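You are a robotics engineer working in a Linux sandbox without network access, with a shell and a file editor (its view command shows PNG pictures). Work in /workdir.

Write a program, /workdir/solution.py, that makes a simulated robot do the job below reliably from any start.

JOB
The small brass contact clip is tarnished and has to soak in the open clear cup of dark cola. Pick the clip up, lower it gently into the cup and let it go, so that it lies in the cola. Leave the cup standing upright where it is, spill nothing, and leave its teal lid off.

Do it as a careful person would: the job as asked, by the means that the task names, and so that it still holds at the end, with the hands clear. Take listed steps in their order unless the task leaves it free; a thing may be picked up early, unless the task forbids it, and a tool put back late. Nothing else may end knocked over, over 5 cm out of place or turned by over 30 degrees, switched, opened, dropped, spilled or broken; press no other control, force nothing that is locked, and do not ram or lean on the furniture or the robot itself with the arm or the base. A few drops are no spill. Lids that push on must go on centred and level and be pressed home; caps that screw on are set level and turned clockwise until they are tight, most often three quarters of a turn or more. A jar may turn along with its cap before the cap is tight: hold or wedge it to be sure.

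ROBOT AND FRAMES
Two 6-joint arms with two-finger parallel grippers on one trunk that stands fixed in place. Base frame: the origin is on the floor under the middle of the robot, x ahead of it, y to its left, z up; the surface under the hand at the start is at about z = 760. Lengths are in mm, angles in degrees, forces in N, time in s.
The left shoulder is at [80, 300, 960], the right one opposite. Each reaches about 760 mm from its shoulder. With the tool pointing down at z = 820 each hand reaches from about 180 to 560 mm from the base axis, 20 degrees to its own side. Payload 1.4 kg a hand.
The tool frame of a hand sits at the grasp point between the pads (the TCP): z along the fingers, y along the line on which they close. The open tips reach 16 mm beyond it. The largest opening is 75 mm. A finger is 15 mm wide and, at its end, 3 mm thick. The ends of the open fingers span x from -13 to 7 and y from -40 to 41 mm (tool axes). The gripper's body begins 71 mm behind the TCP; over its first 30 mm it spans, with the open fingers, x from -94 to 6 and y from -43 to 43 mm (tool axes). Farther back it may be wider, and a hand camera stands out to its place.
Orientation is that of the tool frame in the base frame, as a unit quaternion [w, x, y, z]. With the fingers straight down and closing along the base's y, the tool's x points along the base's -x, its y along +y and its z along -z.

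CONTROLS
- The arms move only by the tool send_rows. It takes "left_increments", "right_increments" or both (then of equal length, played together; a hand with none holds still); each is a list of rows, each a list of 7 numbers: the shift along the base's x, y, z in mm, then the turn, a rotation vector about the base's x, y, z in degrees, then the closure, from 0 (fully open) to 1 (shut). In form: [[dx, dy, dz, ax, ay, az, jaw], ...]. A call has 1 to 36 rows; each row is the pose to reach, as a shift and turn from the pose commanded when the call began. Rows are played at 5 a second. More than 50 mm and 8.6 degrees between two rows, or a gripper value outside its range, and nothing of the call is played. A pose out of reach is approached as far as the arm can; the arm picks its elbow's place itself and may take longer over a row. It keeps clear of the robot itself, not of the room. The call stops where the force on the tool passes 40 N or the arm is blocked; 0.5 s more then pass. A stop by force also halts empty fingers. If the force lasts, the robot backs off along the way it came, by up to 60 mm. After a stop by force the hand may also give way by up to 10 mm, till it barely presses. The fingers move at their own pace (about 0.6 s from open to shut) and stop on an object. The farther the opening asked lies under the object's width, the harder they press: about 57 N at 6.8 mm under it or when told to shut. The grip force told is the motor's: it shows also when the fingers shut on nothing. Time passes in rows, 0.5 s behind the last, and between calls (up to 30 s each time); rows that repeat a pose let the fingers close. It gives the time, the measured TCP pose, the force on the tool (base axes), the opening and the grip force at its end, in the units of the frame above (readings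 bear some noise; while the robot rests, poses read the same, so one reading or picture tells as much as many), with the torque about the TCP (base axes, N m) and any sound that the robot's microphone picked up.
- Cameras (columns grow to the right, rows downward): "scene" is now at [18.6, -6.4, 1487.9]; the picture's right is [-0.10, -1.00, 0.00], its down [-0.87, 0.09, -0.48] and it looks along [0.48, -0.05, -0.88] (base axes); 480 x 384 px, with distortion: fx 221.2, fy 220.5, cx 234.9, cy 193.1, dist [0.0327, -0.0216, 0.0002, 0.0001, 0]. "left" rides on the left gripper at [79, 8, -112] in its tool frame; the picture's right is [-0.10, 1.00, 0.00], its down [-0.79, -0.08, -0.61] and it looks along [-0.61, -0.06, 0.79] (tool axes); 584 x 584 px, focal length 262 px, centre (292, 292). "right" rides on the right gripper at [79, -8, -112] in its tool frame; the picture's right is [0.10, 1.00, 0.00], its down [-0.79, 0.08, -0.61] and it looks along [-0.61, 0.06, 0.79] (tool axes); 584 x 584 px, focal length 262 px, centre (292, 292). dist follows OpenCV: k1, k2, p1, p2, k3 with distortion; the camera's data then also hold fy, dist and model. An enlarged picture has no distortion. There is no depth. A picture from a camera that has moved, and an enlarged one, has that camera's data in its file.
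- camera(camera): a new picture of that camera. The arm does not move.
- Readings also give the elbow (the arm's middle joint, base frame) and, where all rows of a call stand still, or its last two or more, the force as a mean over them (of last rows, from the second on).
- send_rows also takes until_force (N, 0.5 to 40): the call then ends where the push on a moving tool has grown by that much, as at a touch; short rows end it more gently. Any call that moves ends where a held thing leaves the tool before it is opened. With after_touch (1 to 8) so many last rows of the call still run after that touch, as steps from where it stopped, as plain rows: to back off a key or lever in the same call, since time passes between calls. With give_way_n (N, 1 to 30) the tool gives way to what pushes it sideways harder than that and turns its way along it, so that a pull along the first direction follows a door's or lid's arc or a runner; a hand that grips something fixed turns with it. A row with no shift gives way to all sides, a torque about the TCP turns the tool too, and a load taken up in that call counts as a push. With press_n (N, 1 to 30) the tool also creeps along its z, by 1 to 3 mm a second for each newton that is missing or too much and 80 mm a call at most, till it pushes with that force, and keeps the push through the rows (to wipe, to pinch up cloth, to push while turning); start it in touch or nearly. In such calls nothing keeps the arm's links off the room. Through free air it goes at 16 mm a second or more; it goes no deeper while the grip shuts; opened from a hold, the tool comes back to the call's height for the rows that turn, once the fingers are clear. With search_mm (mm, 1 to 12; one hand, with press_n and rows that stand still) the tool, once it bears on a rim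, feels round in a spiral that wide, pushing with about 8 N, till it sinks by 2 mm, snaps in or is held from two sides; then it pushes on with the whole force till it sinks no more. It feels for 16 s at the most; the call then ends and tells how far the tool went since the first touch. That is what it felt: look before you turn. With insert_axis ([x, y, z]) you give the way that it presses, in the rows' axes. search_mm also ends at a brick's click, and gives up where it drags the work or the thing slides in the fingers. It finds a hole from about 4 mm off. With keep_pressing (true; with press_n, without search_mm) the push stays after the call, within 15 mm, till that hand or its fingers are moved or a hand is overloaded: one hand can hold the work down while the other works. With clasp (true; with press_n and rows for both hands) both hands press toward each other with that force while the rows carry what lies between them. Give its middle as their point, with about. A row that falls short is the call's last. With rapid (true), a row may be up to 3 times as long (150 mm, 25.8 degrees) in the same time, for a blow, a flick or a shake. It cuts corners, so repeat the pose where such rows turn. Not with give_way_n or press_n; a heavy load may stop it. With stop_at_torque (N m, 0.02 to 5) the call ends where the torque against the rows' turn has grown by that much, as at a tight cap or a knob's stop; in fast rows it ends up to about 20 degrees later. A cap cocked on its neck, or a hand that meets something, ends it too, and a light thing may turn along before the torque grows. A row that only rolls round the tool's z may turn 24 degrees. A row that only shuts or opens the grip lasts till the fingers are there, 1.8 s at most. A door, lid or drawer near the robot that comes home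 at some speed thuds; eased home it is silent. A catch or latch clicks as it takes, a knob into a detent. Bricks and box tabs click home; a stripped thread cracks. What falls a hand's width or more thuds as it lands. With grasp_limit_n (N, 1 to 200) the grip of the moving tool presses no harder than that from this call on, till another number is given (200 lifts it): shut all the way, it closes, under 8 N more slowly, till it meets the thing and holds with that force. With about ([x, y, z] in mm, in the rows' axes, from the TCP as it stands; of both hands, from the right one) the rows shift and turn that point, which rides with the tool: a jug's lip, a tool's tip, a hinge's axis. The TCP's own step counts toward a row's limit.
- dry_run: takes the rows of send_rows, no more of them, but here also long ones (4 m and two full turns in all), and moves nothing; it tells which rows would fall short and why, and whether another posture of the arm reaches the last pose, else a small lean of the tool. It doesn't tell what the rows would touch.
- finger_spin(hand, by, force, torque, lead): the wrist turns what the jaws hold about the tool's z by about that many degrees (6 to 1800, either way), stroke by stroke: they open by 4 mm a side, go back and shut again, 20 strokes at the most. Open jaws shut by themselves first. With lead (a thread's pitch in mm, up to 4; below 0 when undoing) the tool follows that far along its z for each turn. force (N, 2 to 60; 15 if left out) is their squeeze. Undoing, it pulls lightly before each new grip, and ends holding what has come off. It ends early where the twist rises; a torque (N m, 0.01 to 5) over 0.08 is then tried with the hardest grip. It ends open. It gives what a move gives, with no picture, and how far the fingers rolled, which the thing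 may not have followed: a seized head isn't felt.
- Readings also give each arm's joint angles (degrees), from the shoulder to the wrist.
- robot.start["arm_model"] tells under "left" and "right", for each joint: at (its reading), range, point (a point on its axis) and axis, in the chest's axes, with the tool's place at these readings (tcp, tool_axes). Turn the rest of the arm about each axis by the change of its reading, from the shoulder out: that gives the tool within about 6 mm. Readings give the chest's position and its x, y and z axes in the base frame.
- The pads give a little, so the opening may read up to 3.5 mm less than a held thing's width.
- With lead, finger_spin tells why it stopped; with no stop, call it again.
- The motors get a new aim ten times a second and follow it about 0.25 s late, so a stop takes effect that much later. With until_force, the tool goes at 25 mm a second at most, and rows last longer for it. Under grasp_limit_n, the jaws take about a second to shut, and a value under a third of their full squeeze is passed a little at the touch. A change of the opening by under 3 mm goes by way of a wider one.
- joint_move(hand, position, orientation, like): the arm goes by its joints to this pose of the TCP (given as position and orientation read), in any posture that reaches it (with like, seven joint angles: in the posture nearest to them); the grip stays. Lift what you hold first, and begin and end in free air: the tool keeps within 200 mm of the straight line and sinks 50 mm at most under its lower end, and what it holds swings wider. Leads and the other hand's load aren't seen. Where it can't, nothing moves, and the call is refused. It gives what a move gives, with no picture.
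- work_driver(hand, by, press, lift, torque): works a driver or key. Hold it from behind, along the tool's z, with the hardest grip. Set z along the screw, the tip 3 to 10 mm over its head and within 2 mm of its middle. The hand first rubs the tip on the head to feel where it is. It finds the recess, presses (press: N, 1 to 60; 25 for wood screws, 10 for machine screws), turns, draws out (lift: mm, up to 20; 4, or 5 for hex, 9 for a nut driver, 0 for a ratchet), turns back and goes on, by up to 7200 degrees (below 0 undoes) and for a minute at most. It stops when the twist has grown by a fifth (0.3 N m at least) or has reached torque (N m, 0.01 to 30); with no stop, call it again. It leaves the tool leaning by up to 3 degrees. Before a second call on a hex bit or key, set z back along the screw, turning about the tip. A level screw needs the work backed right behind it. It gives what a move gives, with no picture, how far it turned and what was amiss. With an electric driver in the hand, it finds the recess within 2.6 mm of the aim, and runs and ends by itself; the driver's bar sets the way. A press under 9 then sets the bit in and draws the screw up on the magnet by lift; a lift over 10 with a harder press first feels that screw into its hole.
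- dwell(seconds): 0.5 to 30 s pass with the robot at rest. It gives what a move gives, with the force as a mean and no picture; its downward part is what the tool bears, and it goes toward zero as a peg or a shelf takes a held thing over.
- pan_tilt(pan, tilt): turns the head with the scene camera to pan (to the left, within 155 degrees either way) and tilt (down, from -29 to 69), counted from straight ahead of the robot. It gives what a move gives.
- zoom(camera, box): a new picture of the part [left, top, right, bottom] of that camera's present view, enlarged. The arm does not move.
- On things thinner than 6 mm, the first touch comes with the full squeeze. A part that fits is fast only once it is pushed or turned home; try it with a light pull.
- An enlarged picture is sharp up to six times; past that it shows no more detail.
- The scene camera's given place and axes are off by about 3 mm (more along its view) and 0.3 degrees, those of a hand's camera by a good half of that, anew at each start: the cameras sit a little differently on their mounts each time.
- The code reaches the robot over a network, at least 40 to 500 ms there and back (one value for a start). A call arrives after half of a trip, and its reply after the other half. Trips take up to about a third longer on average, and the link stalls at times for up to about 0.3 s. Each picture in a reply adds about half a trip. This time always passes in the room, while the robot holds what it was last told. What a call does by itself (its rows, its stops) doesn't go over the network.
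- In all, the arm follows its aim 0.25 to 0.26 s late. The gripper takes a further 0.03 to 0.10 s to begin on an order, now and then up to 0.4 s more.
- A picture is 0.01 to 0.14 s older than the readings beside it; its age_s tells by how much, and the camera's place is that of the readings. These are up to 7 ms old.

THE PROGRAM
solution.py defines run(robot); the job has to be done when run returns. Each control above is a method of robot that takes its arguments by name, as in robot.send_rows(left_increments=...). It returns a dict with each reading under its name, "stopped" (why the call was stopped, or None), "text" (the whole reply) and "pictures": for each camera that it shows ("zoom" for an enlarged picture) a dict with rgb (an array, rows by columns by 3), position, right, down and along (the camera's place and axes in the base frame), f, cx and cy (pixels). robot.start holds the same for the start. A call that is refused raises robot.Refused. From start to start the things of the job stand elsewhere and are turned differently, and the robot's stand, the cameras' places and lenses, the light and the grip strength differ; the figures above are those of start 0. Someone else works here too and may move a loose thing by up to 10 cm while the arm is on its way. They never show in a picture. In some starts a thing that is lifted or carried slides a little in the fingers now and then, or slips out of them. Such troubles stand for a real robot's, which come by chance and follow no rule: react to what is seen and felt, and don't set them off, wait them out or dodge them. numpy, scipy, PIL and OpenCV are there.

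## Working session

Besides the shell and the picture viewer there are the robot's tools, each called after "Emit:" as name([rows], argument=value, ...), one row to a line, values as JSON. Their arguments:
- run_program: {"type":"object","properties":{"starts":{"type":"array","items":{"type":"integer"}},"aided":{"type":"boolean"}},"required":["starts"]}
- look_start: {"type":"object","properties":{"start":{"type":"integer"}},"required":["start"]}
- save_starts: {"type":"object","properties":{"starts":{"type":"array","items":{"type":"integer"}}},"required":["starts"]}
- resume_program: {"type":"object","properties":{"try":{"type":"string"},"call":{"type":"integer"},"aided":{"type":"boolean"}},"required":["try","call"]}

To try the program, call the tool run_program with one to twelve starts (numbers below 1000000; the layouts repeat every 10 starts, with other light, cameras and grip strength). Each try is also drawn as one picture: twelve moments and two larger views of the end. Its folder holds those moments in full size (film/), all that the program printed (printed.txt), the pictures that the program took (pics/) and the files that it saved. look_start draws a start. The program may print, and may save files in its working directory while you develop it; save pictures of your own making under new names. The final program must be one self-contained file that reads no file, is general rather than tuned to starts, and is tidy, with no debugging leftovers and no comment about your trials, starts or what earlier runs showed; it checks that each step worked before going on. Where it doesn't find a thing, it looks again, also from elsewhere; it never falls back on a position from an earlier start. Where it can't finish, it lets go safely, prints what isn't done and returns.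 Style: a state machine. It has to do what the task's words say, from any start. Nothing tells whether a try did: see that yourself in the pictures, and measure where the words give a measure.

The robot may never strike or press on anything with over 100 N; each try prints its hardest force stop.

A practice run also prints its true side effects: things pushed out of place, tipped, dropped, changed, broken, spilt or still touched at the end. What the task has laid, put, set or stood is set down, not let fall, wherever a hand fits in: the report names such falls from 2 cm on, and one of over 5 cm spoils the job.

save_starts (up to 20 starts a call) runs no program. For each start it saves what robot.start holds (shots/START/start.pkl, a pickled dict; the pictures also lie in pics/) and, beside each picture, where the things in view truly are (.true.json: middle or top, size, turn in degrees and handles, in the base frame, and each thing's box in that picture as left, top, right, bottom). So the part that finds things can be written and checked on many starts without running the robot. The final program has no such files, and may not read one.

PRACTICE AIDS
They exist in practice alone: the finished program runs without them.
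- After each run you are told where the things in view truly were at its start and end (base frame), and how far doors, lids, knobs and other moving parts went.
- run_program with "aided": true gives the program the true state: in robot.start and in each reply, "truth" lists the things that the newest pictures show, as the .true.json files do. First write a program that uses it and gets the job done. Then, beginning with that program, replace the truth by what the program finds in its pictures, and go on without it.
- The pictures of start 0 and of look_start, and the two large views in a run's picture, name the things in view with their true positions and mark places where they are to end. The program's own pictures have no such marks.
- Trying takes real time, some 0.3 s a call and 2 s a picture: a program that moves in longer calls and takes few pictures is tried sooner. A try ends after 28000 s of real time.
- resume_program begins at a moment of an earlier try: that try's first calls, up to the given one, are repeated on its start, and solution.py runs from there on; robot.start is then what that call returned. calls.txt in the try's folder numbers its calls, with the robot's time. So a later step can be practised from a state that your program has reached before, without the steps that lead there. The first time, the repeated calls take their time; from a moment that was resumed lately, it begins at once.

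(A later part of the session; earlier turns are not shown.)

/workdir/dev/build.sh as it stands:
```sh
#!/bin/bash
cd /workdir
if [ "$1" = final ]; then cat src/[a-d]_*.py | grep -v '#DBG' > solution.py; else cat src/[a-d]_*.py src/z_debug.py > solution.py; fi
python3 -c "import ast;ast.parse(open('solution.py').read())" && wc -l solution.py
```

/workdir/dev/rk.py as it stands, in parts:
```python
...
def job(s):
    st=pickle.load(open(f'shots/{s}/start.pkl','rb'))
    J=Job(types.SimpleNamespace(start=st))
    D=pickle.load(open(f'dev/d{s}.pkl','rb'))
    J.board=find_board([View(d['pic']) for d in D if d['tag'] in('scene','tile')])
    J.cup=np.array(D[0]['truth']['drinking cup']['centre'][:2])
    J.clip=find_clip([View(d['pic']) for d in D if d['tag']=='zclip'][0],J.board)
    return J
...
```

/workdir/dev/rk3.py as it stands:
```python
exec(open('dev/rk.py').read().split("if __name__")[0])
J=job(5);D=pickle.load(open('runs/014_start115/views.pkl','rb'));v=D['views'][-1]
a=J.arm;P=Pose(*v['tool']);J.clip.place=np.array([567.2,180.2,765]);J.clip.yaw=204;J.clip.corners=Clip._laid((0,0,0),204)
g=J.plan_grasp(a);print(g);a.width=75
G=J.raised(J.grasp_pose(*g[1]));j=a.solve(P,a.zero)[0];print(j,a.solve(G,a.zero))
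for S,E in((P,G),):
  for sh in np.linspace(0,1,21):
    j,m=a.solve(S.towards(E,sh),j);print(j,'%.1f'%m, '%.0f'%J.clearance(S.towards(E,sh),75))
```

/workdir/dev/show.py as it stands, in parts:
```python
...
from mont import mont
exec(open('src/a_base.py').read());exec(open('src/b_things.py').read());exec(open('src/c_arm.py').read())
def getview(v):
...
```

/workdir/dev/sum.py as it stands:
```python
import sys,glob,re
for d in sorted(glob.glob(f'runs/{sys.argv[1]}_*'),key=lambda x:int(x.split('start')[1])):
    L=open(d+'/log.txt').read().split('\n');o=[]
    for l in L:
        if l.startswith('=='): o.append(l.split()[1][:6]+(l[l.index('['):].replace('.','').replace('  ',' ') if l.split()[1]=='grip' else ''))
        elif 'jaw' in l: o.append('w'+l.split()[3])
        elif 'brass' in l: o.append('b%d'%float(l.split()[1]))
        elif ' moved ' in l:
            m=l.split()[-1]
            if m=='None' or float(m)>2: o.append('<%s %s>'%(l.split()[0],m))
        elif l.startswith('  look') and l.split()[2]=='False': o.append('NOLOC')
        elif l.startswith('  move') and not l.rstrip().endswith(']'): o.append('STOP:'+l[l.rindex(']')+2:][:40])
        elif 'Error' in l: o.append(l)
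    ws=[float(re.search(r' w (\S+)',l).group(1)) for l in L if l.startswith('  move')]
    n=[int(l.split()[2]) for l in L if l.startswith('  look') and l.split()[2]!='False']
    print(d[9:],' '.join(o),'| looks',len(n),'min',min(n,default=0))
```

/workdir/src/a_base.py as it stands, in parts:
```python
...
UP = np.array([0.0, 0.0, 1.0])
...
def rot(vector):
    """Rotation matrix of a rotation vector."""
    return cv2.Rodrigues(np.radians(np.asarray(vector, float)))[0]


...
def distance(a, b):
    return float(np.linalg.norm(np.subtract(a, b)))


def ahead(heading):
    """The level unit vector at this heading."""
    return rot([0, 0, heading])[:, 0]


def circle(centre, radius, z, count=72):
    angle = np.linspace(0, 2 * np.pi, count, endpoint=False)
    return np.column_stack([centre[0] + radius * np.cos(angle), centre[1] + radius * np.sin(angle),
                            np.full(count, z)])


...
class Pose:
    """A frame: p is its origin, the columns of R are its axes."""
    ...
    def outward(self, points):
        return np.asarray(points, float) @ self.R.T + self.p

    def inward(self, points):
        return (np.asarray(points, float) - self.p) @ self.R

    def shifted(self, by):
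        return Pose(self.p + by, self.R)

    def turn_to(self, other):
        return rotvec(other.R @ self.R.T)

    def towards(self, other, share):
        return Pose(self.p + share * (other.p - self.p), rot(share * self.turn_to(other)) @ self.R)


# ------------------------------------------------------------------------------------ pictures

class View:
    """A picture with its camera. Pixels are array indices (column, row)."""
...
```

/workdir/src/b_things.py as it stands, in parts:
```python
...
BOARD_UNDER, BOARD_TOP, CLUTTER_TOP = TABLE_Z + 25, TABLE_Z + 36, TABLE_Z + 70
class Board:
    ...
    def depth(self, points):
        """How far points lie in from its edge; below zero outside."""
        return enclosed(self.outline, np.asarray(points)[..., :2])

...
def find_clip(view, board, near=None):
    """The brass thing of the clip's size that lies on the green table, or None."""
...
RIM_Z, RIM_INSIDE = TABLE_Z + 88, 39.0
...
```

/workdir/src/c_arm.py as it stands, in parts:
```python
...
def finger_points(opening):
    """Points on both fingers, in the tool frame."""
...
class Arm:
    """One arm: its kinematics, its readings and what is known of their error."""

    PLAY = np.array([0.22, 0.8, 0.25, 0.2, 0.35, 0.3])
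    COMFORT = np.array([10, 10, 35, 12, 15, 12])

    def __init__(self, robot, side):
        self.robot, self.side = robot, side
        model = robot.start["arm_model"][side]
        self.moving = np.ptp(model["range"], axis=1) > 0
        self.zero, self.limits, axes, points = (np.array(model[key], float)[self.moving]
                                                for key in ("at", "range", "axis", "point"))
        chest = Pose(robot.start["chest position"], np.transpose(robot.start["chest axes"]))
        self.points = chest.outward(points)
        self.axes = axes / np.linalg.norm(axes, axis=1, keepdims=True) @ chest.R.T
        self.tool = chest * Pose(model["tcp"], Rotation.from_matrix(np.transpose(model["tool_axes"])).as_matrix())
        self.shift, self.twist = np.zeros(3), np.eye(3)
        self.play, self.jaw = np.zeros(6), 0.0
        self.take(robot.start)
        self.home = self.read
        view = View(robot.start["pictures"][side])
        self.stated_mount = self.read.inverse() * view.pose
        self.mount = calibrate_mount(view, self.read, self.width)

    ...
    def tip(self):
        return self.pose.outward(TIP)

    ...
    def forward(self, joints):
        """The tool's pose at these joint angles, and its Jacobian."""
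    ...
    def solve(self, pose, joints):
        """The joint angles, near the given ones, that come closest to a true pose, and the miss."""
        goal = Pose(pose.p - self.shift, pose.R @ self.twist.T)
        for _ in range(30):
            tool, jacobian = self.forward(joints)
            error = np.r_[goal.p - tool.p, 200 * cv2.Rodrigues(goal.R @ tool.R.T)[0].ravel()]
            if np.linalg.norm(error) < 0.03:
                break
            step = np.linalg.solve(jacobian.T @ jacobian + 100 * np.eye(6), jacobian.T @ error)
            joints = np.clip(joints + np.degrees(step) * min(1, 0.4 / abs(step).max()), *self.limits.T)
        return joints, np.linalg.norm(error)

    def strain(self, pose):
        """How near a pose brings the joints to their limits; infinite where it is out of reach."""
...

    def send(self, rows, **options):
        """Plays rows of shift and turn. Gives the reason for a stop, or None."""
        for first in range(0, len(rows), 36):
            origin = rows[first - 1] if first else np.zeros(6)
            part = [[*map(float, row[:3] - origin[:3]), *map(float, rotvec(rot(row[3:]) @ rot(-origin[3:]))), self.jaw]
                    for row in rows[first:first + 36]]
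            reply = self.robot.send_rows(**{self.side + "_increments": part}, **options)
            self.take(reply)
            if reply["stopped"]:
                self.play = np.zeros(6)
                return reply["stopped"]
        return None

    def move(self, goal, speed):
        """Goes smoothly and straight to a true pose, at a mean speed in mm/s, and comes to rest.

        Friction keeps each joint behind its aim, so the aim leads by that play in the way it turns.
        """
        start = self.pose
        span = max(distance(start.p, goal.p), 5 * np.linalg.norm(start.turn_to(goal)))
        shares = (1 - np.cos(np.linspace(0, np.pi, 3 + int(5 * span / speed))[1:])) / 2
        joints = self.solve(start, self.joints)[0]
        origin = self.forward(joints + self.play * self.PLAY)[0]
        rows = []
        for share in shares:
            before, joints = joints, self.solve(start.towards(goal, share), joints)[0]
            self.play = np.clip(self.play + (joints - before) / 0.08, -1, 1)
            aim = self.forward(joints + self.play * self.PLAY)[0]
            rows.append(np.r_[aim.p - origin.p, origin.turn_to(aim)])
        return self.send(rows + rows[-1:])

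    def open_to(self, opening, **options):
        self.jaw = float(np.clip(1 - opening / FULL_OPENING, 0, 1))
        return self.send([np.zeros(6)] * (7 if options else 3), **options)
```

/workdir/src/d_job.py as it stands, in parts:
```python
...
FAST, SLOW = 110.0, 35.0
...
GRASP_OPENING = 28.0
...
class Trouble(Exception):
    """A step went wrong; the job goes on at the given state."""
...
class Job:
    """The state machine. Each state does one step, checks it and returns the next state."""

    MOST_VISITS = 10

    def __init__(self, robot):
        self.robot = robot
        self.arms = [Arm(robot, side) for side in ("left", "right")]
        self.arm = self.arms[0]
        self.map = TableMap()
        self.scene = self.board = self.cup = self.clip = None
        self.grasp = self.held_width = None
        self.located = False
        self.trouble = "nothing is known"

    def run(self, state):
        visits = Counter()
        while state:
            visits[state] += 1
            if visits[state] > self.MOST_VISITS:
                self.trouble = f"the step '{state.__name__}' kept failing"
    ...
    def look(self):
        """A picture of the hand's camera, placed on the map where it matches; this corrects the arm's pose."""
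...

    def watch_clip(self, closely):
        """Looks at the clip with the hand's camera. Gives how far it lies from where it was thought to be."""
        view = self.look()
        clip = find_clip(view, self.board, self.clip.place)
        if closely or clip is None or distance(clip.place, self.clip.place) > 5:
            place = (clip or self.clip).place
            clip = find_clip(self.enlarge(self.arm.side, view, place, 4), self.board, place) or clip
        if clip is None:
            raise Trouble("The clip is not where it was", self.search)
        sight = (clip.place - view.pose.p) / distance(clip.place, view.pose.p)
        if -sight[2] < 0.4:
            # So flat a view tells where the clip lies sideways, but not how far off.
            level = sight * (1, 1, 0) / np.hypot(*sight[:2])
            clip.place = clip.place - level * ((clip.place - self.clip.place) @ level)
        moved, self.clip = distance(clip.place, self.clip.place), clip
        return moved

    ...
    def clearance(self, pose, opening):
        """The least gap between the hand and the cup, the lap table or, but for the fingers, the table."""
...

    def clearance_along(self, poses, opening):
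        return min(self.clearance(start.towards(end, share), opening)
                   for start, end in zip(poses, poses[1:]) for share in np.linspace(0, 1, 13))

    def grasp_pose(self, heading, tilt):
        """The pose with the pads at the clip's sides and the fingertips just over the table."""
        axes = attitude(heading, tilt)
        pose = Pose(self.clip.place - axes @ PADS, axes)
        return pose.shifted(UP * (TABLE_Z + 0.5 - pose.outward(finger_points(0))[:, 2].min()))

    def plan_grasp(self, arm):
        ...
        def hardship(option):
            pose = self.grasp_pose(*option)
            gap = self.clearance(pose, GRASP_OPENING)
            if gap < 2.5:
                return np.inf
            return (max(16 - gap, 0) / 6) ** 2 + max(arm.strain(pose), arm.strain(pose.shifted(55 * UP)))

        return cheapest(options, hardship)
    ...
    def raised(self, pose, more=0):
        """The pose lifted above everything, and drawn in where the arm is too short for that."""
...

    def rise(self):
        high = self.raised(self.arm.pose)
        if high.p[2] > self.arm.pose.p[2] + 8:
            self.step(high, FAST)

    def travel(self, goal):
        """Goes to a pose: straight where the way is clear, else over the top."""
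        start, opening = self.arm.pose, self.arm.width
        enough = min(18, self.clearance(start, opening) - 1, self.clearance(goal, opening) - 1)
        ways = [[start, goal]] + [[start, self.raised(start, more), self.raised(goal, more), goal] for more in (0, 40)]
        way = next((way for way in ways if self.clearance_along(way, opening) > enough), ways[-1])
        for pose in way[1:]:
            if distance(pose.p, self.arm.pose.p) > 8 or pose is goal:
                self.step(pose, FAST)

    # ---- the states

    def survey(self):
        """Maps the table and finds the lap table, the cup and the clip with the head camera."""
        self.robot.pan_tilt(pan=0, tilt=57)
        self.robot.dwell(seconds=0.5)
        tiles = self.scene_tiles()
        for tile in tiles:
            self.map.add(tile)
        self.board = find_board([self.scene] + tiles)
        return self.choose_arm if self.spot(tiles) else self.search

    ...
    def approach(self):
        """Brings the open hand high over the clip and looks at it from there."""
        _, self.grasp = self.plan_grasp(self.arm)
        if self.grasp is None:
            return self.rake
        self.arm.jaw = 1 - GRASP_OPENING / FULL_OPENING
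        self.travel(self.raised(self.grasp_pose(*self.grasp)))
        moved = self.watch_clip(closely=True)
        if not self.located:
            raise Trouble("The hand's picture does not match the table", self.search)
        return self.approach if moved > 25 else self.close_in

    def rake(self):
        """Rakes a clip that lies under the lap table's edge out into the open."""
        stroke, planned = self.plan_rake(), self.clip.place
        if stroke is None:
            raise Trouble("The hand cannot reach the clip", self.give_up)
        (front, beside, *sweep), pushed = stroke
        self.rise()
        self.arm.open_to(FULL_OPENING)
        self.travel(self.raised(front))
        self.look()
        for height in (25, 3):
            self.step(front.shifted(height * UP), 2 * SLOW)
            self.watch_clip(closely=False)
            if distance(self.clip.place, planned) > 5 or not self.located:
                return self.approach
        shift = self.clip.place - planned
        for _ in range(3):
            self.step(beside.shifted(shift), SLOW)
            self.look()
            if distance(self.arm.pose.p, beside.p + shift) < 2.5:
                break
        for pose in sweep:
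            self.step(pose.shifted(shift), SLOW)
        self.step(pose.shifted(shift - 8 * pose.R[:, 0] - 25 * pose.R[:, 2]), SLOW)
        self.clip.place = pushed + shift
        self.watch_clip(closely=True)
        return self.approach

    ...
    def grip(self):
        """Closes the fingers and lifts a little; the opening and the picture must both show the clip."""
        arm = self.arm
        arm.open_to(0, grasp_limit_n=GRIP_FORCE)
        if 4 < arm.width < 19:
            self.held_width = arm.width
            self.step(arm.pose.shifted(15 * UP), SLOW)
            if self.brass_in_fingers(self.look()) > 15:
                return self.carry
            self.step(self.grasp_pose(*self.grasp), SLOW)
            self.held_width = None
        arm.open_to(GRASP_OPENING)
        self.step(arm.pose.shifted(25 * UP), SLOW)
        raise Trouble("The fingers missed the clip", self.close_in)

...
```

```bash
cd /workdir && python3 - <<'EOF'
def sub(s,a,b,n=1):
    assert s.count(a)>=1,a
    assert n!=1 or s.count(a)==1,a
    return s.replace(a,b)
s=open('src/a_base.py').read()
s=sub(s,'''        return Pose(self.p + share * (other.p - self.p), rot(share * self.turn_to(other)) @ self.R)
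''','''        return Pose(self.p + share * (other.p - self.p), rot(share * self.turn_to(other)) @ self.R)

    def span(self, other):
        """The length of the move to another pose, with a degree counted as 5 mm."""
        return max(distance(self.p, other.p), 5 * np.linalg.norm(self.turn_to(other)))
''')
s=sub(s,'''def circle(centre''','''def level(vector):
    """The level unit vector that points the same way."""
    return vector * (1, 1, 0) / max(np.hypot(*vector[:2]), 1e-6)


def circle(centre''')
open('src/a_base.py','w').write(s)

s=open('src/c_arm.py').read()
s=sub(s,'''        for _ in range(30):
            tool, jacobian = self.forward(joints)
            error = np.r_[goal.p - tool.p, 200 * cv2.Rodrigues(goal.R @ tool.R.T)[0].ravel()]
            if np.linalg.norm(error) < 0.03:
                break
            step = np.linalg.solve(jacobian.T @ jacobian + 100 * np.eye(6), jacobian.T @ error)
            joints = np.clip(joints + np.degrees(step) * min(1, 0.4 / abs(step).max()), *self.limits.T)
        return joints, np.linalg.norm(error)
''','''        for _ in range(40):
            tool, jacobian = self.forward(joints)
            error = np.r_[goal.p - tool.p, 200 * cv2.Rodrigues(goal.R @ tool.R.T)[0].ravel()]
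            miss = np.linalg.norm(error)
            if miss < 0.03:
                break
            jacobian *= np.where(jacobian.T @ error > 0, joints < self.limits[:, 1], joints > self.limits[:, 0])
            step = np.linalg.solve(jacobian.T @ jacobian + (50 + 150 * miss) * np.eye(6), jacobian.T @ error)
            joints = np.clip(joints + np.degrees(step), *self.limits.T)
        return joints, miss

    def reaches(self, pose):
        return self.solve(pose, self.joints)[1] < 2
''')
s=sub(s,'''            reply = self.robot.send_rows(**{self.side + "_increments": part}, **options)
''','''            try:
                reply = self.robot.send_rows(**{self.side + "_increments": part}, **options)
            except self.robot.Refused as refusal:
                return str(refusal)
''')
a=s.index("        start = self.pose\n");b=s.index("    def open_to(")
s=s[:a]+'''        start = self.pose
        joints = self.solve(start, self.joints)[0]
        aims = [self.forward(joints + self.play * self.PLAY)[0]]
        for share in (1 - np.cos(np.linspace(0, np.pi, 3 + int(5 * start.span(goal) / speed))[1:])) / 2:
            before, joints = joints, self.solve(start.towards(goal, share), joints)[0]
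            self.play = np.clip(self.play + (joints - before) / 0.08, -1, 1)
            last, aim = aims[-1], self.forward(joints + self.play * self.PLAY)[0]
            parts = 1 + int(last.span(aim) / 41)
            aims += [last.towards(aim, part / parts) for part in range(1, parts + 1)]
        return self.send([np.r_[aim.p - aims[0].p, aims[0].turn_to(aim)] for aim in aims[1:] + aims[-1:]])

'''+s[b:]
open('src/c_arm.py','w').write(s)

s=open('src/d_job.py').read()
s=sub(s,"MOST_VISITS = 10","MOST_VISITS = 12")
s=sub(s,'''        view = self.look()
        clip = find_clip(view, self.board, self.clip.place)
        if closely''','''        view = self.look()
        if self.behind_cup(view.pose.p):
            return 0.0
        clip = find_clip(view, self.board, self.clip.place)
        if closely''')
s=sub(s,'''        sight = (clip.place - view.pose.p) / distance(clip.place, view.pose.p)
        if -sight[2] < 0.4:
            # So flat a view tells where the clip lies sideways, but not how far off.
            level = sight * (1, 1, 0) / np.hypot(*sight[:2])
            clip.place = clip.place - level * ((clip.place - self.clip.place) @ level)
''','''        sight = clip.place - view.pose.p
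        if -sight[2] < 0.4 * np.linalg.norm(sight):
            # So flat a view tells where the clip lies sideways, but not how far off.
            clip.place = clip.place - level(sight) * ((clip.place - self.clip.place) @ level(sight))
''')
s=sub(s,'''    def watch_clip(self, closely):''','''    def behind_cup(self, eye):
        """Whether the cup, whose wall pales and hides, stands between a camera and the clip."""
        line = np.linspace(eye, self.clip.place, 40)
        return ((np.linalg.norm(line[:, :2] - self.cup, axis=1) < RIM_INSIDE + 6) & (line[:, 2] < RIM_Z + 5)).any()

    def watch_clip(self, closely):''')
a=s.index("    def clearance_along(");b=s.index("    def grasp_pose(")
s=s[:a]+'''    def passable(self, way):
        """Whether the straight moves through these poses are in reach and no tighter than their ends."""
        opening = self.arm.width
        enough = min(18, self.clearance(way[0], opening) - 1, self.clearance(way[-1], opening) - 1)
        poses = [start.towards(end, share) for start, end in zip(way, way[1:]) for share in np.linspace(0, 1, 13)]
        return all(self.clearance(pose, opening) > enough and self.arm.reaches(pose) for pose in poses)

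'''+s[b:]
s=sub(s,'''            gap = self.clearance(pose, GRASP_OPENING)
            if gap < 2.5:
                return np.inf
            return (max(16 - gap, 0) / 6) ** 2 + max(arm.strain(pose), arm.strain(pose.shifted(55 * UP)))
''','''            gap = min(self.clearance(pose.shifted(height * UP), GRASP_OPENING) for height in (0, 30))
            if gap < 2.5:
                return np.inf
            return ((max(16 - gap, 0) / 6) ** 2 + 2 * self.behind_cup((pose * arm.mount).p)
                    + max(arm.strain(pose), arm.strain(pose.shifted(55 * UP))))
''')
s=sub(s,'''            self.held_width = None
            raise Trouble("The clip slipped out of the fingers", self.search)
''','''            self.held_width = None
            over_cup = distance(self.arm.tip[:2], self.cup) < RIM_INSIDE / 2
            raise Trouble("The clip slipped out of the fingers", self.withdraw if over_cup else self.search)
''')
a=s.index("    def rise(self)");b=s.index("    # ---- the states")
s=s[:a]+'''    def rise(self):
        """Lifts the hand above everything; fingers under the lap table's edge are drawn out first."""
        pose = self.arm.pose
        if self.board:
            fingers = pose.outward(finger_points(self.arm.width))
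            under = self.board.depth(fingers[fingers[:, 2] < BOARD_UNDER]).max(initial=-np.inf)
            if under > 0:
                pose = pose.shifted(-(under + 10) * ahead(self.board.inward(self.arm.tip)))
                self.step(pose, SLOW)
        high = self.raised(pose)
        if high.p[2] > pose.p[2] + 8:
            self.step(high, FAST)

    def travel(self, goal):
        """Goes to a pose: straight where the way is clear, else over the top or round by the arm's home."""
        if not self.passable([self.arm.pose, goal]):
            self.rise()
            start = self.arm.pose
            ways = [[start, self.raised(goal)]]
            ways += [[start, self.raised(by, 40), self.raised(goal, 40)] for by in (start, self.arm.home)]
            for pose in next(filter(self.passable, ways), ways[-1])[1:]:
                if pose.span(goal) > 8:
                    self.step(pose, FAST)
        self.step(goal, FAST)

'''+s[b:]
s=sub(s,'''        for height in (25, 3):
            self.step(front.shifted(height * UP), 2 * SLOW)
            self.watch_clip(closely=False)
            if distance(self.clip.place, planned) > 5 or not self.located:
                return self.approach
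''','''        located = False
        for height in (25, 3):
            self.step(front.shifted(height * UP), 2 * SLOW)
            self.watch_clip(closely=False)
            located |= self.located
        if distance(self.clip.place, planned) > 6 or not located:
            return self.approach
''')
s=sub(s,'''        self.watch_clip(closely=True)
        return self.approach
''','''        self.watch_clip(closely=True)
        self.rise()
        return self.approach
''')
s=sub(s,'''raise Trouble("The fingers missed the clip", self.close_in)''','''raise Trouble("The fingers missed the clip", self.approach)''')
open('src/d_job.py','w').write(s)
EOF
dev/build.sh final; python3 dev/rk3.py | tail -14; cat > dev/ik.py <<'EOF'
exec(open('dev/rk.py').read().split("if __name__")[0])
J=job(0);a=J.arm;rng=np.random.default_rng(0);bad=0;t=time.time();n=0
while n<400:
    j=a.zero+rng.uniform(-1,1,6)*[40,55,70,80,50,100]
    if (abs(j[:,None]-a.limits).min(1)<a.COMFORT*.5).any() or (j<a.limits[:,0]).any() or (j>a.limits[:,1]).any(): continue
    P=a.forward(j)[0]
    if P.R[2,2]>-.3: continue
    n+=1;q,m=a.solve(P,a.zero)
    if m>.5: bad+=1;print(j,q,m) if bad<6 else 0
print(bad,(time.time()-t)/400)
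EOF
python3 dev/ik.py
```

```text
1169 solution.py
[ -1.   82.8  13.7  76.5  37.3 -14.6] 9.6 28
[ -0.3  81.5  13.7  77.8  39.7 -18.2] 10.0 29
[  0.5  80.2  13.7  78.9  42.1 -21.6] 9.9 32
[  1.2  79.   13.7  80.   44.5 -25. ] 9.5 36
[  2.   77.8  13.7  80.9  47.  -28.2] 8.7 40
[  2.8  76.7  13.7  81.7  49.5 -31.4] 7.6 45
[  3.7  75.5  13.7  82.5  52.  -34.4] 6.1 51
[  4.5  74.5  13.7  83.1  54.5 -37.4] 4.3 56
[  5.4  73.5  13.7  83.7  57.  -40.3] 2.2 62
[  6.3  74.6   9.3  86.4  59.5 -43.1] 0.0 68
[  7.2  74.9   6.9  88.   62.  -45.8] 2.5 74
[  8.2  73.6   7.6  88.   64.5 -48.6] 5.6 80
[  9.1  72.5   8.3  88.   67.  -51.2] 9.1 81
[ 10.   71.4   8.9  88.   69.4 -53.9] 12.8 81
0 0.0018579035997390748
```

```bash
cd /workdir && python3 - <<'EOF'
s=open('src/c_arm.py').read()
s=s.replace('''    COMFORT = np.array([10, 10, 35, 12, 15, 12])
''','''    COMFORT = np.array([10, 10, 20, 12, 15, 12])
    STRETCHED_ELBOW = 18.0
''')
s=s.replace('''        chest = Pose(''','''        self.limits[2, 0] = self.STRETCHED_ELBOW
        chest = Pose(''')
open('src/c_arm.py','w').write(s)
EOF
dev/build.sh final; python3 dev/rk3.py | tail -7; python3 dev/ik.py; python3 dev/mc.py 60 | cut -c1-420; dev/build.sh
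```

```text
1171 solution.py
[  4.5  72.4  18.   80.9  54.5 -37.4] 4.5 56
[  5.4  71.4  18.   81.5  57.  -40.3] 2.4 62
[  6.3  70.3  18.2  81.9  59.5 -43.1] 0.0 68
[  7.2  63.8  29.3  76.   62.  -45.7] 0.0 74
[  8.2  59.7  35.9  72.4  64.5 -48.2] 0.0 80
[  9.1  56.1  41.3  69.3  67.  -50.7] 0.0 81
[ 10.1  52.8  46.2  66.4  69.5 -53.3] 0.0 81
0 0.0017558079957962036
0 (1.0s): d-3 c227 rake6>-38; d-1 c191 rake6>-34; d40 c240 NONE [637. 133.]; d-6 c315 rake4>-38; d8 c245 rake7>-32; d24 c263 NONE [656. 174.]; d2 c234 rake7>-38; d12 c251 rake7>-29; d4 c268 rake6>-32; d-5 c196 rake5>-30; d-4 c273 rake5>-33; d2 c236 rake7>-33; d16 c233 rake8>-27; d28 c249 NONE [645. 157.]; d18 c267 NONE [658. 184.]; d9 c288 rake9>-33; d36 c237 NONE [634. 135.]; d-6 c183 rake5>-31; d18 c267 NONE [657. 
1 (1.0s): d-4 c240 rake6>-40; d-6 c244 rake5>-32
2 (0.3s): d-150 c49 cost14 [-82.  50.]; d-94 c48 NONE [432. 113.]; d-105 c49 NONE [427. 124.]
3 (0.1s): 
4 (1.5s): d20 c276 NONE [719. 234.]; d6 c226 rake9>-40; d0 c288 rake6>-39; d-6 c263 rake5>-31; d-1 c288 rake5>-28; d9 c291 rake6>-27; d13 c273 rake6>-16; d-1 c260 rake6>-34; d-6 c270 rake5>-32; d9 c279 rake6>-22; d2 c224 rake8>-34; d14 c225 rake9>-31; d32 c271 NONE [718. 216.]; d3 c308 rake5>-31; d2 c324 rake4>-27; d1 c244 rake8>-44
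5 (0.8s): d-1 c213 rake7>-45; d-0 c243 rake5>-30
6 (0.9s): 
7 (1.3s): d34 c252 rake7>18; d2 c210 rake7>-39; d10 c275 rake8>-33; d15 c277 rake9>-23; d1 c268 rake7>-41; d29 c229 rake6>10; d30 c238 rake8>-3; d9 c264 rake8>-33; d37 c276 rake9>15; d6 c227 rake8>-39; d1 c251 rake7>-41; d-0 c173 rake6>-32; d14 c256 rake9>-29; d11 c267 rake9>-38; d29 c248 rake8>-3; d21 c252 rake9>-20; d11 c207 rake7>-28; d10 c258 rake8>-30; d10 c172 rake3>5
8 (1.7s): d-103 c61 cost12 [-80.  50.]; d-87 c60 NONE [585. 116.]
9 (0.2s): 
1218 solution.py
```

Emit:
run_program(starts=[200,201,202,203,204,205,206,207,208,209])

```text
start 200: the program ran to its end; ended at 60 s after 46 calls; force stops 0; side effects: none; picture: runs/015_start200/film.png
truly, at the start (base frame, mm): brass contact clip middle [599.0, 216.0, 765.0], turned 88.0 degrees; drinking cup middle [398.0, 121.0, 804.0], turned -64.0 degrees; triple socket middle [595.0, -177.0, 808.0], turned -17.0 degrees; socket lead middle [672.0, -286.0, 811.0]; cup lid middle [262.0, -78.0, 767.0], turned -45.0 degrees; socket lead middle [689.0, -255.0, 814.0]; switch module middle [705.0, -336.0, 811.0], turned -14.0 degrees; switch plate middle [730.0, -343.0, 803.0], turned -14.0 degrees; socket module middle [728.0, -198.0, 805.0], turned -40.0 degrees; twin socket module middle [743.0, -346.0, 812.0], turned -14.0 degrees; wire offcut middle [782.0, -250.0, 798.0]; insulating tape roll middle [722.0, 77.0, 821.0], turned -5.0 degrees; insulating tape roll middle [722.0, 77.0, 804.0], turned -45.0 degrees; lap table middle [778.0, -141.0, 778.0], turned -45.0 degrees; nipper pliers middle [828.0, -249.0, 809.0], turned -33.0 degrees; silver-side wire tail middle [769.0, -70.0, 823.0]
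truly, at the end (base frame, mm): drinking cup middle [398.0, 121.0, 804.0], turned -64.0 degrees; triple socket middle [595.0, -177.0, 808.0], turned -17.0 degrees; socket lead middle [672.0, -286.0, 811.0]; cup lid middle [262.0, -78.0, 767.0], turned -45.0 degrees; socket lead middle [689.0, -255.0, 814.0]; switch module middle [705.0, -336.0, 811.0], turned -14.0 degrees; jumper wire middle [717.0, -366.0, 824.0]; jumper wire middle [729.0, -350.0, 825.0]; switch plate middle [730.0, -343.0, 803.0], turned -14.0 degrees; socket module middle [728.0, -198.0, 805.0], turned -40.0 degrees; twin socket module middle [743.0, -346.0, 812.0], turned -14.0 degrees; wire offcut middle [782.0, -250.0, 798.0]; insulating tape roll middle [722.0, 77.0, 821.0], turned -5.0 degrees; insulating tape roll middle [722.0, 77.0, 804.0], turned -45.0 degrees; lap table middle [778.0, -141.0, 778.0], turned -45.0 degrees; nipper pliers middle [828.0, -249.0, 809.0], turned -33.0 degrees
Done: the clip was let go in the cola and the cup stands where it stood.

start 201: the program ran to its end; ended at 48 s after 45 calls; force stops 0; side effects: none; picture: runs/015_start201/film.png
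truly, at the start (base frame, mm): drinking cup middle [357.0, 37.0, 804.0], turned -94.0 degrees; triple socket middle [595.0, -177.0, 808.0], turned -17.0 degrees; socket lead middle [672.0, -286.0, 811.0]; cup lid middle [262.0, -78.0, 767.0], turned -45.0 degrees; socket lead middle [689.0, -255.0, 814.0]; switch module middle [705.0, -336.0, 811.0], turned -14.0 degrees; switch plate middle [730.0, -343.0, 803.0], turned -14.0 degrees; socket module middle [728.0, -198.0, 805.0], turned -40.0 degrees; twin socket module middle [743.0, -346.0, 812.0], turned -14.0 degrees; wire offcut middle [782.0, -250.0, 798.0]; insulating tape roll middle [722.0, 77.0, 821.0], turned -5.0 degrees; insulating tape roll middle [722.0, 77.0, 804.0], turned -45.0 degrees; lap table middle [778.0, -141.0, 778.0], turned -45.0 degrees; nipper pliers middle [828.0, -249.0, 809.0], turned -33.0 degrees; silver-side wire tail middle [769.0, -70.0, 823.0]
truly, at the end (base frame, mm): drinking cup middle [355.0, 39.0, 804.0], turned -94.0 degrees; triple socket middle [595.0, -177.0, 808.0], turned -17.0 degrees; socket lead middle [672.0, -286.0, 811.0]; cup lid middle [262.0, -78.0, 767.0], turned -45.0 degrees; socket lead middle [689.0, -255.0, 814.0]; switch module middle [705.0, -336.0, 811.0], turned -14.0 degrees; switch plate middle [730.0, -343.0, 803.0], turned -14.0 degrees; socket module middle [728.0, -198.0, 805.0], turned -40.0 degrees; twin socket module middle [743.0, -346.0, 812.0], turned -14.0 degrees; wire offcut middle [782.0, -250.0, 798.0]; insulating tape roll middle [722.0, 77.0, 821.0], turned -5.0 degrees; insulating tape roll middle [722.0, 77.0, 804.0], turned -45.0 degrees; lap table middle [778.0, -141.0, 778.0], turned -45.0 degrees; nipper pliers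 middle [828.0, -249.0, 809.0], turned -33.0 degrees
Done: the clip was let go in the cola and the cup stands where it stood.

start 202: the program ran to its end; ended at 57 s after 46 calls; force stops 0; side effects: none; picture: runs/015_start202/film.png
truly, at the start (base frame, mm): brass contact clip middle [453.0, 190.0, 765.0], turned 102.0 degrees; drinking cup middle [386.0, 98.0, 804.0], turned -164.0 degrees; triple socket middle [630.0, -142.0, 808.0], turned -17.0 degrees; cup lid middle [297.0, -42.0, 767.0], turned -45.0 degrees; socket lead middle [707.0, -251.0, 811.0]; switch module middle [740.0, -301.0, 811.0], turned -14.0 degrees; long screw middle [747.0, -186.0, 798.0], turned -51.0 degrees; switch plate middle [765.0, -307.0, 803.0], turned -14.0 degrees; twin socket module middle [778.0, -311.0, 812.0], turned -14.0 degrees; socket module middle [763.0, -163.0, 805.0], turned -40.0 degrees; insulating tape roll middle [757.0, 112.0, 821.0], turned -5.0 degrees; insulating tape roll middle [757.0, 112.0, 804.0], turned -45.0 degrees; wire offcut middle [817.0, -215.0, 798.0]
truly, at the end (base frame, mm): drinking cup middle [386.0, 98.0, 804.0], turned -164.0 degrees; triple socket middle [630.0, -142.0, 808.0], turned -17.0 degrees; cup lid middle [297.0, -42.0, 767.0], turned -45.0 degrees; switch module middle [740.0, -301.0, 811.0], turned -14.0 degrees; switch plate middle [765.0, -307.0, 803.0], turned -14.0 degrees; twin socket module middle [778.0, -311.0, 812.0], turned -14.0 degrees; socket module middle [763.0, -163.0, 805.0], turned -40.0 degrees; insulating tape roll middle [757.0, 112.0, 821.0], turned -5.0 degrees; insulating tape roll middle [757.0, 112.0, 804.0], turned -45.0 degrees; wire offcut middle [817.0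, -215.0, 798.0]; wire scrap middle [789.0, -477.0, 762.0]
Done: the clip was let go in the cola and the cup stands where it stood.

start 203: the program ran to its end; ended at 44 s after 41 calls; force stops 0; side effects: none; picture: runs/015_start203/film.png
truly, at the start (base frame, mm): brass contact clip middle [488.0, 219.0, 765.0], turned 109.0 degrees; drinking cup middle [421.0, 69.0, 804.0], turned -156.0 degrees; triple socket middle [595.0, -177.0, 808.0], turned -17.0 degrees; cup lid middle [262.0, -78.0, 767.0], turned -45.0 degrees; socket lead middle [672.0, -286.0, 811.0]; socket lead middle [689.0, -255.0, 814.0]; switch module middle [705.0, -336.0, 811.0], turned -14.0 degrees; long screw middle [712.0, -221.0, 798.0], turned -51.0 degrees; switch plate middle [730.0, -343.0, 803.0], turned -14.0 degrees; socket module middle [728.0, -198.0, 805.0], turned -40.0 degrees; twin socket module middle [743.0, -346.0, 812.0], turned -14.0 degrees; wire offcut middle [782.0, -250.0, 798.0]; insulating tape roll middle [722.0, 77.0, 821.0], turned -5.0 degrees; insulating tape roll middle [722.0, 77.0, 804.0], turned -45.0 degrees; lap table middle [778.0, -141.0, 778.0], turned -45.0 degrees; nipper pliers middle [828.0, -249.0, 809.0], turned -33.0 degrees
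truly, at the end (base frame, mm): drinking cup middle [421.0, 69.0, 804.0], turned -156.0 degrees; triple socket middle [595.0, -177.0, 808.0], turned -17.0 degrees; cup lid middle [262.0, -78.0, 767.0], turned -45.0 degrees; socket lead middle [672.0, -286.0, 811.0]; socket lead middle [689.0, -255.0, 814.0]; switch module middle [705.0, -336.0, 811.0], turned -14.0 degrees; switch plate middle [730.0, -343.0, 803.0], turned -14.0 degrees; socket module middle [728.0, -198.0, 805.0], turned -40.0 degrees; twin socket module middle [743.0, -346.0, 812.0], turned -14.0 degrees; wire offcut middle [782.0, -250.0, 798.0]; insulating tape roll middle [722.0, 77.0, 821.0], turned -5.0 degrees; insulating tape roll middle [722.0, 77.0, 804.0], turned -45.0 degrees; lap table middle [778.0, -141.0, 778.0], turned -45.0 degrees; nipper pliers middle [828.0, -249.0, 809.0], turned -33.0 degrees; wire scrap middle [754.0, -513.0, 762.0]; silver-side wire tail middle [769.0, -70.0, 823.0]
Done: the clip was let go in the cola and the cup stands where it stood.

start 204: the program ran to its end; ended at 53 s after 43 calls; force stops 0; side effects: none; picture: runs/015_start204/film.png
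truly, at the start (base frame, mm): brass contact clip middle [660.0, 284.0, 765.0], turned -74.0 degrees; drinking cup middle [450.0, 174.0, 804.0], turned -2.0 degrees; cup lid middle [332.0, -7.0, 767.0], turned -45.0 degrees; triple socket middle [665.0, -106.0, 808.0], turned -17.0 degrees; socket lead middle [743.0, -215.0, 811.0]; switch module middle [776.0, -266.0, 811.0], turned -14.0 degrees; socket lead middle [760.0, -184.0, 814.0]; jumper wire middle [788.0, -295.0, 824.0]; jumper wire middle [799.0, -280.0, 825.0]; switch plate middle [800.0, -272.0, 803.0], turned -14.0 degrees; long screw middle [782.0, -151.0, 798.0], turned -51.0 degrees; twin socket module middle [813.0, -275.0, 812.0], turned -14.0 degrees; insulating tape roll middle [793.0, 147.0, 821.0], turned -5.0 degrees; insulating tape roll middle [792.0, 148.0, 804.0], turned -45.0 degrees; socket module middle [798.0, -127.0, 805.0], turned -40.0 degrees
truly, at the end (base frame, mm): drinking cup middle [450.0, 174.0, 804.0], turned -2.0 degrees; cup lid middle [332.0, -7.0, 767.0], turned -45.0 degrees; triple socket middle [665.0, -106.0, 808.0], turned -17.0 degrees; socket lead middle [743.0, -215.0, 811.0]; switch module middle [776.0, -266.0, 811.0], turned -14.0 degrees; socket lead middle [760.0, -184.0, 814.0]; jumper wire middle [788.0, -295.0, 824.0]; jumper wire middle [799.0, -280.0, 825.0]; switch plate middle [800.0, -272.0, 803.0], turned -14.0 degrees; twin socket module middle [813.0, -275.0, 812.0], turned -14.0 degrees; insulating tape roll middle [793.0, 147.0, 821.0], turned -5.0 degrees; insulating tape roll middle [792.0, 148.0, 804.0], turned -45.0 degrees; socket module middle [798.0, -127.0, 805.0], turned -40.0 degrees
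Done: the clip was let go in the cola and the cup stands where it stood.

start 205: the program ran to its end; ended at 49 s after 46 calls; force stops 0; side effects: none; picture: runs/015_start205/film.png
truly, at the start (base frame, mm): brass contact clip middle [606.0, 270.0, 765.0], turned -53.0 degrees; drinking cup middle [418.0, 142.0, 804.0], turned -103.0 degrees; triple socket middle [595.0, -177.0, 808.0], turned -17.0 degrees; cup lid middle [262.0, -78.0, 767.0], turned -45.0 degrees; socket lead middle [672.0, -286.0, 811.0]; socket lead middle [689.0, -255.0, 814.0]; switch module middle [705.0, -336.0, 811.0], turned -14.0 degrees; jumper wire middle [717.0, -366.0, 824.0]; jumper wire middle [729.0, -350.0, 825.0]; switch plate middle [730.0, -343.0, 803.0], turned -14.0 degrees; twin socket module middle [743.0, -346.0, 812.0], turned -14.0 degrees; socket module middle [728.0, -198.0, 805.0], turned -40.0 degrees; insulating tape roll middle [722.0, 77.0, 821.0], turned -5.0 degrees; insulating tape roll middle [722.0, 77.0, 804.0], turned -45.0 degrees; wire offcut middle [782.0, -250.0, 798.0]; lap table middle [778.0, -141.0, 778.0], turned -45.0 degrees
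truly, at the end (base frame, mm): drinking cup middle [418.0, 142.0, 804.0], turned -103.0 degrees; triple socket middle [595.0, -177.0, 808.0], turned -17.0 degrees; cup lid middle [262.0, -78.0, 767.0], turned -45.0 degrees; socket lead middle [672.0, -286.0, 811.0]; socket lead middle [689.0, -255.0, 814.0]; switch module middle [705.0, -336.0, 811.0], turned -14.0 degrees; jumper wire middle [717.0, -366.0, 824.0]; jumper wire middle [729.0, -350.0, 825.0]; switch plate middle [730.0, -343.0, 803.0], turned -14.0 degrees; socket module middle [728.0, -198.0, 805.0], turned -40.0 degrees; twin socket module middle [743.0, -346.0, 812.0], turned -14.0 degrees; insulating tape roll middle [722.0, 77.0, 821.0], turned -5.0 degrees; insulating tape roll middle [722.0, 77.0, 804.0], turned -45.0 degrees; wire offcut middle [782.0, -250.0, 798.0]; lap table middle [778.0, -141.0, 778.0], turned -45.0 degrees; nipper pliers middle [828.0, -249.0, 809.0], turned -33.0 degrees
Done: the clip was let go in the cola and the cup stands where it stood.

start 206: the program ran to its end; ended at 52 s after 49 calls; force stops 0; side effects: none; picture: runs/015_start206/film.png
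truly, at the start (base frame, mm): brass contact clip middle [601.0, 178.0, 765.0], turned 18.0 degrees; drinking cup middle [495.0, -4.0, 804.0], turned -64.0 degrees; cup lid middle [403.0, -78.0, 767.0], turned -45.0 degrees; triple socket middle [736.0, -177.0, 808.0], turned -17.0 degrees; socket lead middle [813.0, -286.0, 811.0]; socket lead middle [831.0, -255.0, 814.0]
truly, at the end (base frame, mm): drinking cup middle [495.0, -4.0, 804.0], turned -64.0 degrees; cup lid middle [403.0, -78.0, 767.0], turned -45.0 degrees; triple socket middle [736.0, -177.0, 808.0], turned -17.0 degrees; socket lead middle [813.0, -286.0, 811.0]; socket lead middle [831.0, -255.0, 814.0]
Done: the clip was let go in the cola and the cup stands where it stood.

start 207: the program ran to its end; ended at 50 s after 43 calls; force stops 0; side effects: none; picture: runs/015_start207/film.png
truly, at the start (base frame, mm): drinking cup middle [359.0, 62.0, 804.0], turned 24.0 degrees; triple socket middle [595.0, -177.0, 808.0], turned -17.0 degrees; socket lead middle [672.0, -286.0, 811.0]; cup lid middle [262.0, -78.0, 767.0], turned -45.0 degrees; socket lead middle [689.0, -255.0, 814.0]; switch module middle [705.0, -336.0, 811.0], turned -14.0 degrees; switch plate middle [730.0, -343.0, 803.0], turned -14.0 degrees; socket module middle [728.0, -198.0, 805.0], turned -40.0 degrees; twin socket module middle [743.0, -346.0, 812.0], turned -14.0 degrees; wire offcut middle [782.0, -250.0, 798.0]; insulating tape roll middle [722.0, 77.0, 821.0], turned -5.0 degrees; insulating tape roll middle [722.0, 77.0, 804.0], turned -45.0 degrees; lap table middle [778.0, -141.0, 778.0], turned -45.0 degrees; nipper pliers middle [828.0, -249.0, 809.0], turned -33.0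 degrees; silver-side wire tail middle [769.0, -70.0, 823.0]
truly, at the end (base frame, mm): drinking cup middle [359.0, 62.0, 804.0], turned 24.0 degrees; triple socket middle [595.0, -177.0, 808.0], turned -17.0 degrees; socket lead middle [672.0, -286.0, 811.0]; cup lid middle [262.0, -78.0, 767.0], turned -45.0 degrees; socket lead middle [689.0, -255.0, 814.0]; switch module middle [705.0, -336.0, 811.0], turned -14.0 degrees; switch plate middle [730.0, -343.0, 803.0], turned -14.0 degrees; socket module middle [728.0, -198.0, 805.0], turned -40.0 degrees; twin socket module middle [743.0, -346.0, 812.0], turned -14.0 degrees; wire offcut middle [782.0, -250.0, 798.0]; insulating tape roll middle [722.0, 77.0, 821.0], turned -5.0 degrees; insulating tape roll middle [722.0, 77.0, 804.0], turned -45.0 degrees; lap table middle [778.0, -141.0, 778.0], turned -45.0 degrees; nipper pliers middle [828.0, -249.0, 809.0], turned -33.0 degrees; wire scrap middle [754.0, -513.0, 762.0]; silver-side wire tail middle [769.0, -70.0, 823.0]
Done: the clip was let go in the cola and the cup stands where it stood.

start 208: the program ran to its end; ended at 52 s after 43 calls; force stops 0; side effects: none; picture: runs/015_start208/film.png
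truly, at the start (base frame, mm): drinking cup middle [542.0, 74.0, 804.0], turned 58.0 degrees; cup lid middle [403.0, -78.0, 767.0], turned -45.0 degrees; triple socket middle [736.0, -177.0, 808.0], turned -17.0 degrees; socket lead middle [813.0, -286.0, 811.0]; socket lead middle [831.0, -255.0, 814.0]
truly, at the end (base frame, mm): drinking cup middle [542.0, 74.0, 804.0], turned 59.0 degrees; cup lid middle [403.0, -78.0, 767.0], turned -45.0 degrees; triple socket middle [736.0, -177.0, 808.0], turned -17.0 degrees; socket lead middle [813.0, -286.0, 811.0]; socket lead middle [831.0, -255.0, 814.0]
truly, parts that move: folding leg turns from 0 (shut) to 100 (open) degrees: 0 at the start, 0 to 0 on the way, 0 at the end
Done: the clip was let go in the cola and the cup stands where it stood.

start 209: the program ran to its end; ended at 51 s after 43 calls; force stops 0; side effects: none; picture: runs/015_start209/film.png
truly, at the start (base frame, mm): drinking cup middle [407.0, 64.0, 804.0], turned -66.0 degrees; triple socket middle [595.0, -177.0, 808.0], turned -17.0 degrees; cup lid middle [262.0, -78.0, 767.0], turned -45.0 degrees; socket lead middle [672.0, -286.0, 811.0]; socket lead middle [689.0, -255.0, 814.0]; switch module middle [705.0, -336.0, 811.0], turned -14.0 degrees; long screw middle [712.0, -221.0, 798.0], turned -51.0 degrees; switch plate middle [730.0, -343.0, 803.0], turned -14.0 degrees; socket module middle [728.0, -198.0, 805.0], turned -40.0 degrees; twin socket module middle [743.0, -346.0, 812.0], turned -14.0 degrees; wire offcut middle [782.0, -250.0, 798.0]; insulating tape roll middle [722.0, 77.0, 821.0], turned -5.0 degrees; insulating tape roll middle [722.0, 77.0, 804.0], turned -45.0 degrees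; lap table middle [778.0, -141.0, 778.0], turned -45.0 degrees; nipper pliers middle [828.0, -249.0, 809.0], turned -33.0 degrees; silver-side wire tail middle [769.0, -70.0, 823.0]
truly, at the end (base frame, mm): drinking cup middle [407.0, 64.0, 804.0], turned -66.0 degrees; triple socket middle [595.0, -177.0, 808.0], turned -17.0 degrees; cup lid middle [262.0, -78.0, 767.0], turned -45.0 degrees; socket lead middle [672.0, -286.0, 811.0]; socket lead middle [689.0, -255.0, 814.0]; switch module middle [705.0, -336.0, 811.0], turned -14.0 degrees; switch plate middle [730.0, -343.0, 803.0], turned -14.0 degrees; socket module middle [728.0, -198.0, 805.0], turned -40.0 degrees; twin socket module middle [743.0, -346.0, 812.0], turned -14.0 degrees; wire offcut middle [782.0, -250.0, 798.0]; insulating tape roll middle [722.0, 77.0, 821.0], turned -5.0 degrees; insulating tape roll middle [722.0, 77.0, 804.0], turned -45.0 degrees; lap table middle [778.0, -141.0, 778.0], turned -45.0 degrees; nipper pliers middle [828.0, -249.0, 809.0], turned -33.0 degrees; wire scrap middle [754.0, -513.0, 762.0]; silver-side wire tail middle [769.0, -70.0, 823.0]
truly, parts that move: folding leg turns from 0 (shut) to 100 (open) degrees: 0 at the start, 0 to 0 on the way, 0 at the end
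Done: the clip was let go in the cola and the cup stands where it stood.
```

```bash
cd /workdir && python3 dev/sum.py 015; sed -n '/== carry/,$p' runs/015_start201/log.txt | cut -c1-130
```

```text
start200 survey choose approa close_ <clip 68.9> close_ stradd grip[-88 25] w13.7 b163 carry lower releas w19.8 b0 withdr check | looks 13 min 64
start201 survey choose approa close_ stradd grip[-16 20] w13.5 b161 carry lower <cup None> releas w19.5 b0 withdr check | looks 13 min 85
start202 survey choose approa close_ <clip 84.9> close_ stradd grip[2 5] w11.1 b28 carry lower releas w17.3 b0 withdr check | looks 13 min 50
start203 survey choose approa close_ stradd grip[22 20] w11.2 b142 carry lower releas w17.1 b0 withdr check | looks 11 min 56
start204 survey choose approa <clip 2.3> close_ stradd grip[18 30] w11.1 b152 carry lower releas w17.1 b0 withdr check | looks 12 min 36
start205 survey choose approa close_ <clip 65.8> close_ stradd grip[30 20] w11.1 b158 carry lower releas w17.3 b0 withdr check | looks 13 min 46
start206 survey choose approa close_ stradd grip[16 20] w6.2 b114 carry lower releas w12.3 b0 withdr check | looks 15 min 64
start207 survey choose approa close_ stradd grip[26 20] w11.1 b141 carry lower releas w17.2 b0 withdr check | looks 12 min 78
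start208 survey choose approa close_ stradd grip[-58 20] w11.4 b174 carry lower releas w16.9 b0 withdr check | looks 12 min 73
start209 survey choose approa close_ stradd grip[-38 20] w11.3 b135 carry lower releas w17.2 b0 withdr check | looks 11 min 79
== carry [-16.  20.]
  move t 25.8 tip [510.1 190.5 884.8] err [ 0.1 -0.1 -2.5] 0.2 w 13.5 F [ 0.6  0.4 -2.5] 
  move t 28.8 tip [359.9  34.1 883. ] err [ 1.4 -0.2  6.5] 0.9 w 13.5 F [ 4.2 -2.4 -0.4] 
  look 7 101 shift [-0.6  2.8 -5.5] [-0.   1.1 -2.3] tip [362.9  37.8 887.8]
    cup [356.3  36.2] q 84.4 moved 0.2
== lower [-16.  20.]
  move t 31.3 tip [359.7  34.1 860. ] err [-1.4  1.1 -6.1] 0.9 w 13.5 F [-0.9  1.7 -0.4] 
  look 8 97 shift [ 0.5  3.3 -4.7] [-0.1  1.  -2.4] tip [359.1  35.7 854.8]
    cup [356.2  36.2] q 81.1 moved 0.1
  move t 33.3 tip [359.6  34.1 834. ] err [ 1.5 -0.3  2.5] 0.3 w 13.5 F [0.7 0.7 1.1] 
  look 9 94 shift [ 0.4  3.2 -4.5] [-0.1  1.  -2.4] tip [360.6  33.9 836.9]
    cup [356.1  36.3] q 71.8 moved 0.2
  move t 35.6 tip [359.5  34.2 812. ] err [ 0.2 -0.  -0.2] 0.2 w 13.5 F [-0.5 -0.3  1.3] 
  look 10 90 shift [ 0.5  3.3 -4.3] [-0.1  1.  -2.4] tip [359.8  34.5 812. ]
    cup [355.4  36.9] q 62.3 moved 0.9
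  move t 37.5 tip [358.8  34.8 802. ] err [ 0.1  0.4 -0.8] 0.2 w 13.5 F [-0.8  0.5  1.8] 
  look 11 85 shift [ 0.6  3.5 -3.8] [-0.1  1.  -2.4] tip [358.7  35.4 801.6]
    cup [355.4  36.9] q 18.0 moved None
== release [-16.  20.]
  jaw 19.5 -> 19.5 G 0.0 
  look 12 91 shift [ 0.5  3.3 -4.1] [-0.1  1.  -2.3] tip [358.3  35.4 800.6]
    brass 0.0
== withdraw [-16.  20.]
  move t 41.5 tip [358.8  34.8 823. ] err [ 0.5 -0.5  1.4] 0.5 w 19.5 F [-0.4  0.6 -2.4] 
  move t 43.5 tip [358.8  34.8 883. ] err [ 0.3  0.2 -0.3] 0.2 w 19.5 F [-0.2  1.1 -2.6] 
  move t 47.2 tip [397.6 300.3 882.6] err [-0.9 -0.2 -1.3] 0.6 w 19.5 F [-4.7 -0.5 -0.7] 
== check [-16.  20.]
    spot cup [354.9  38.6] clip None
```

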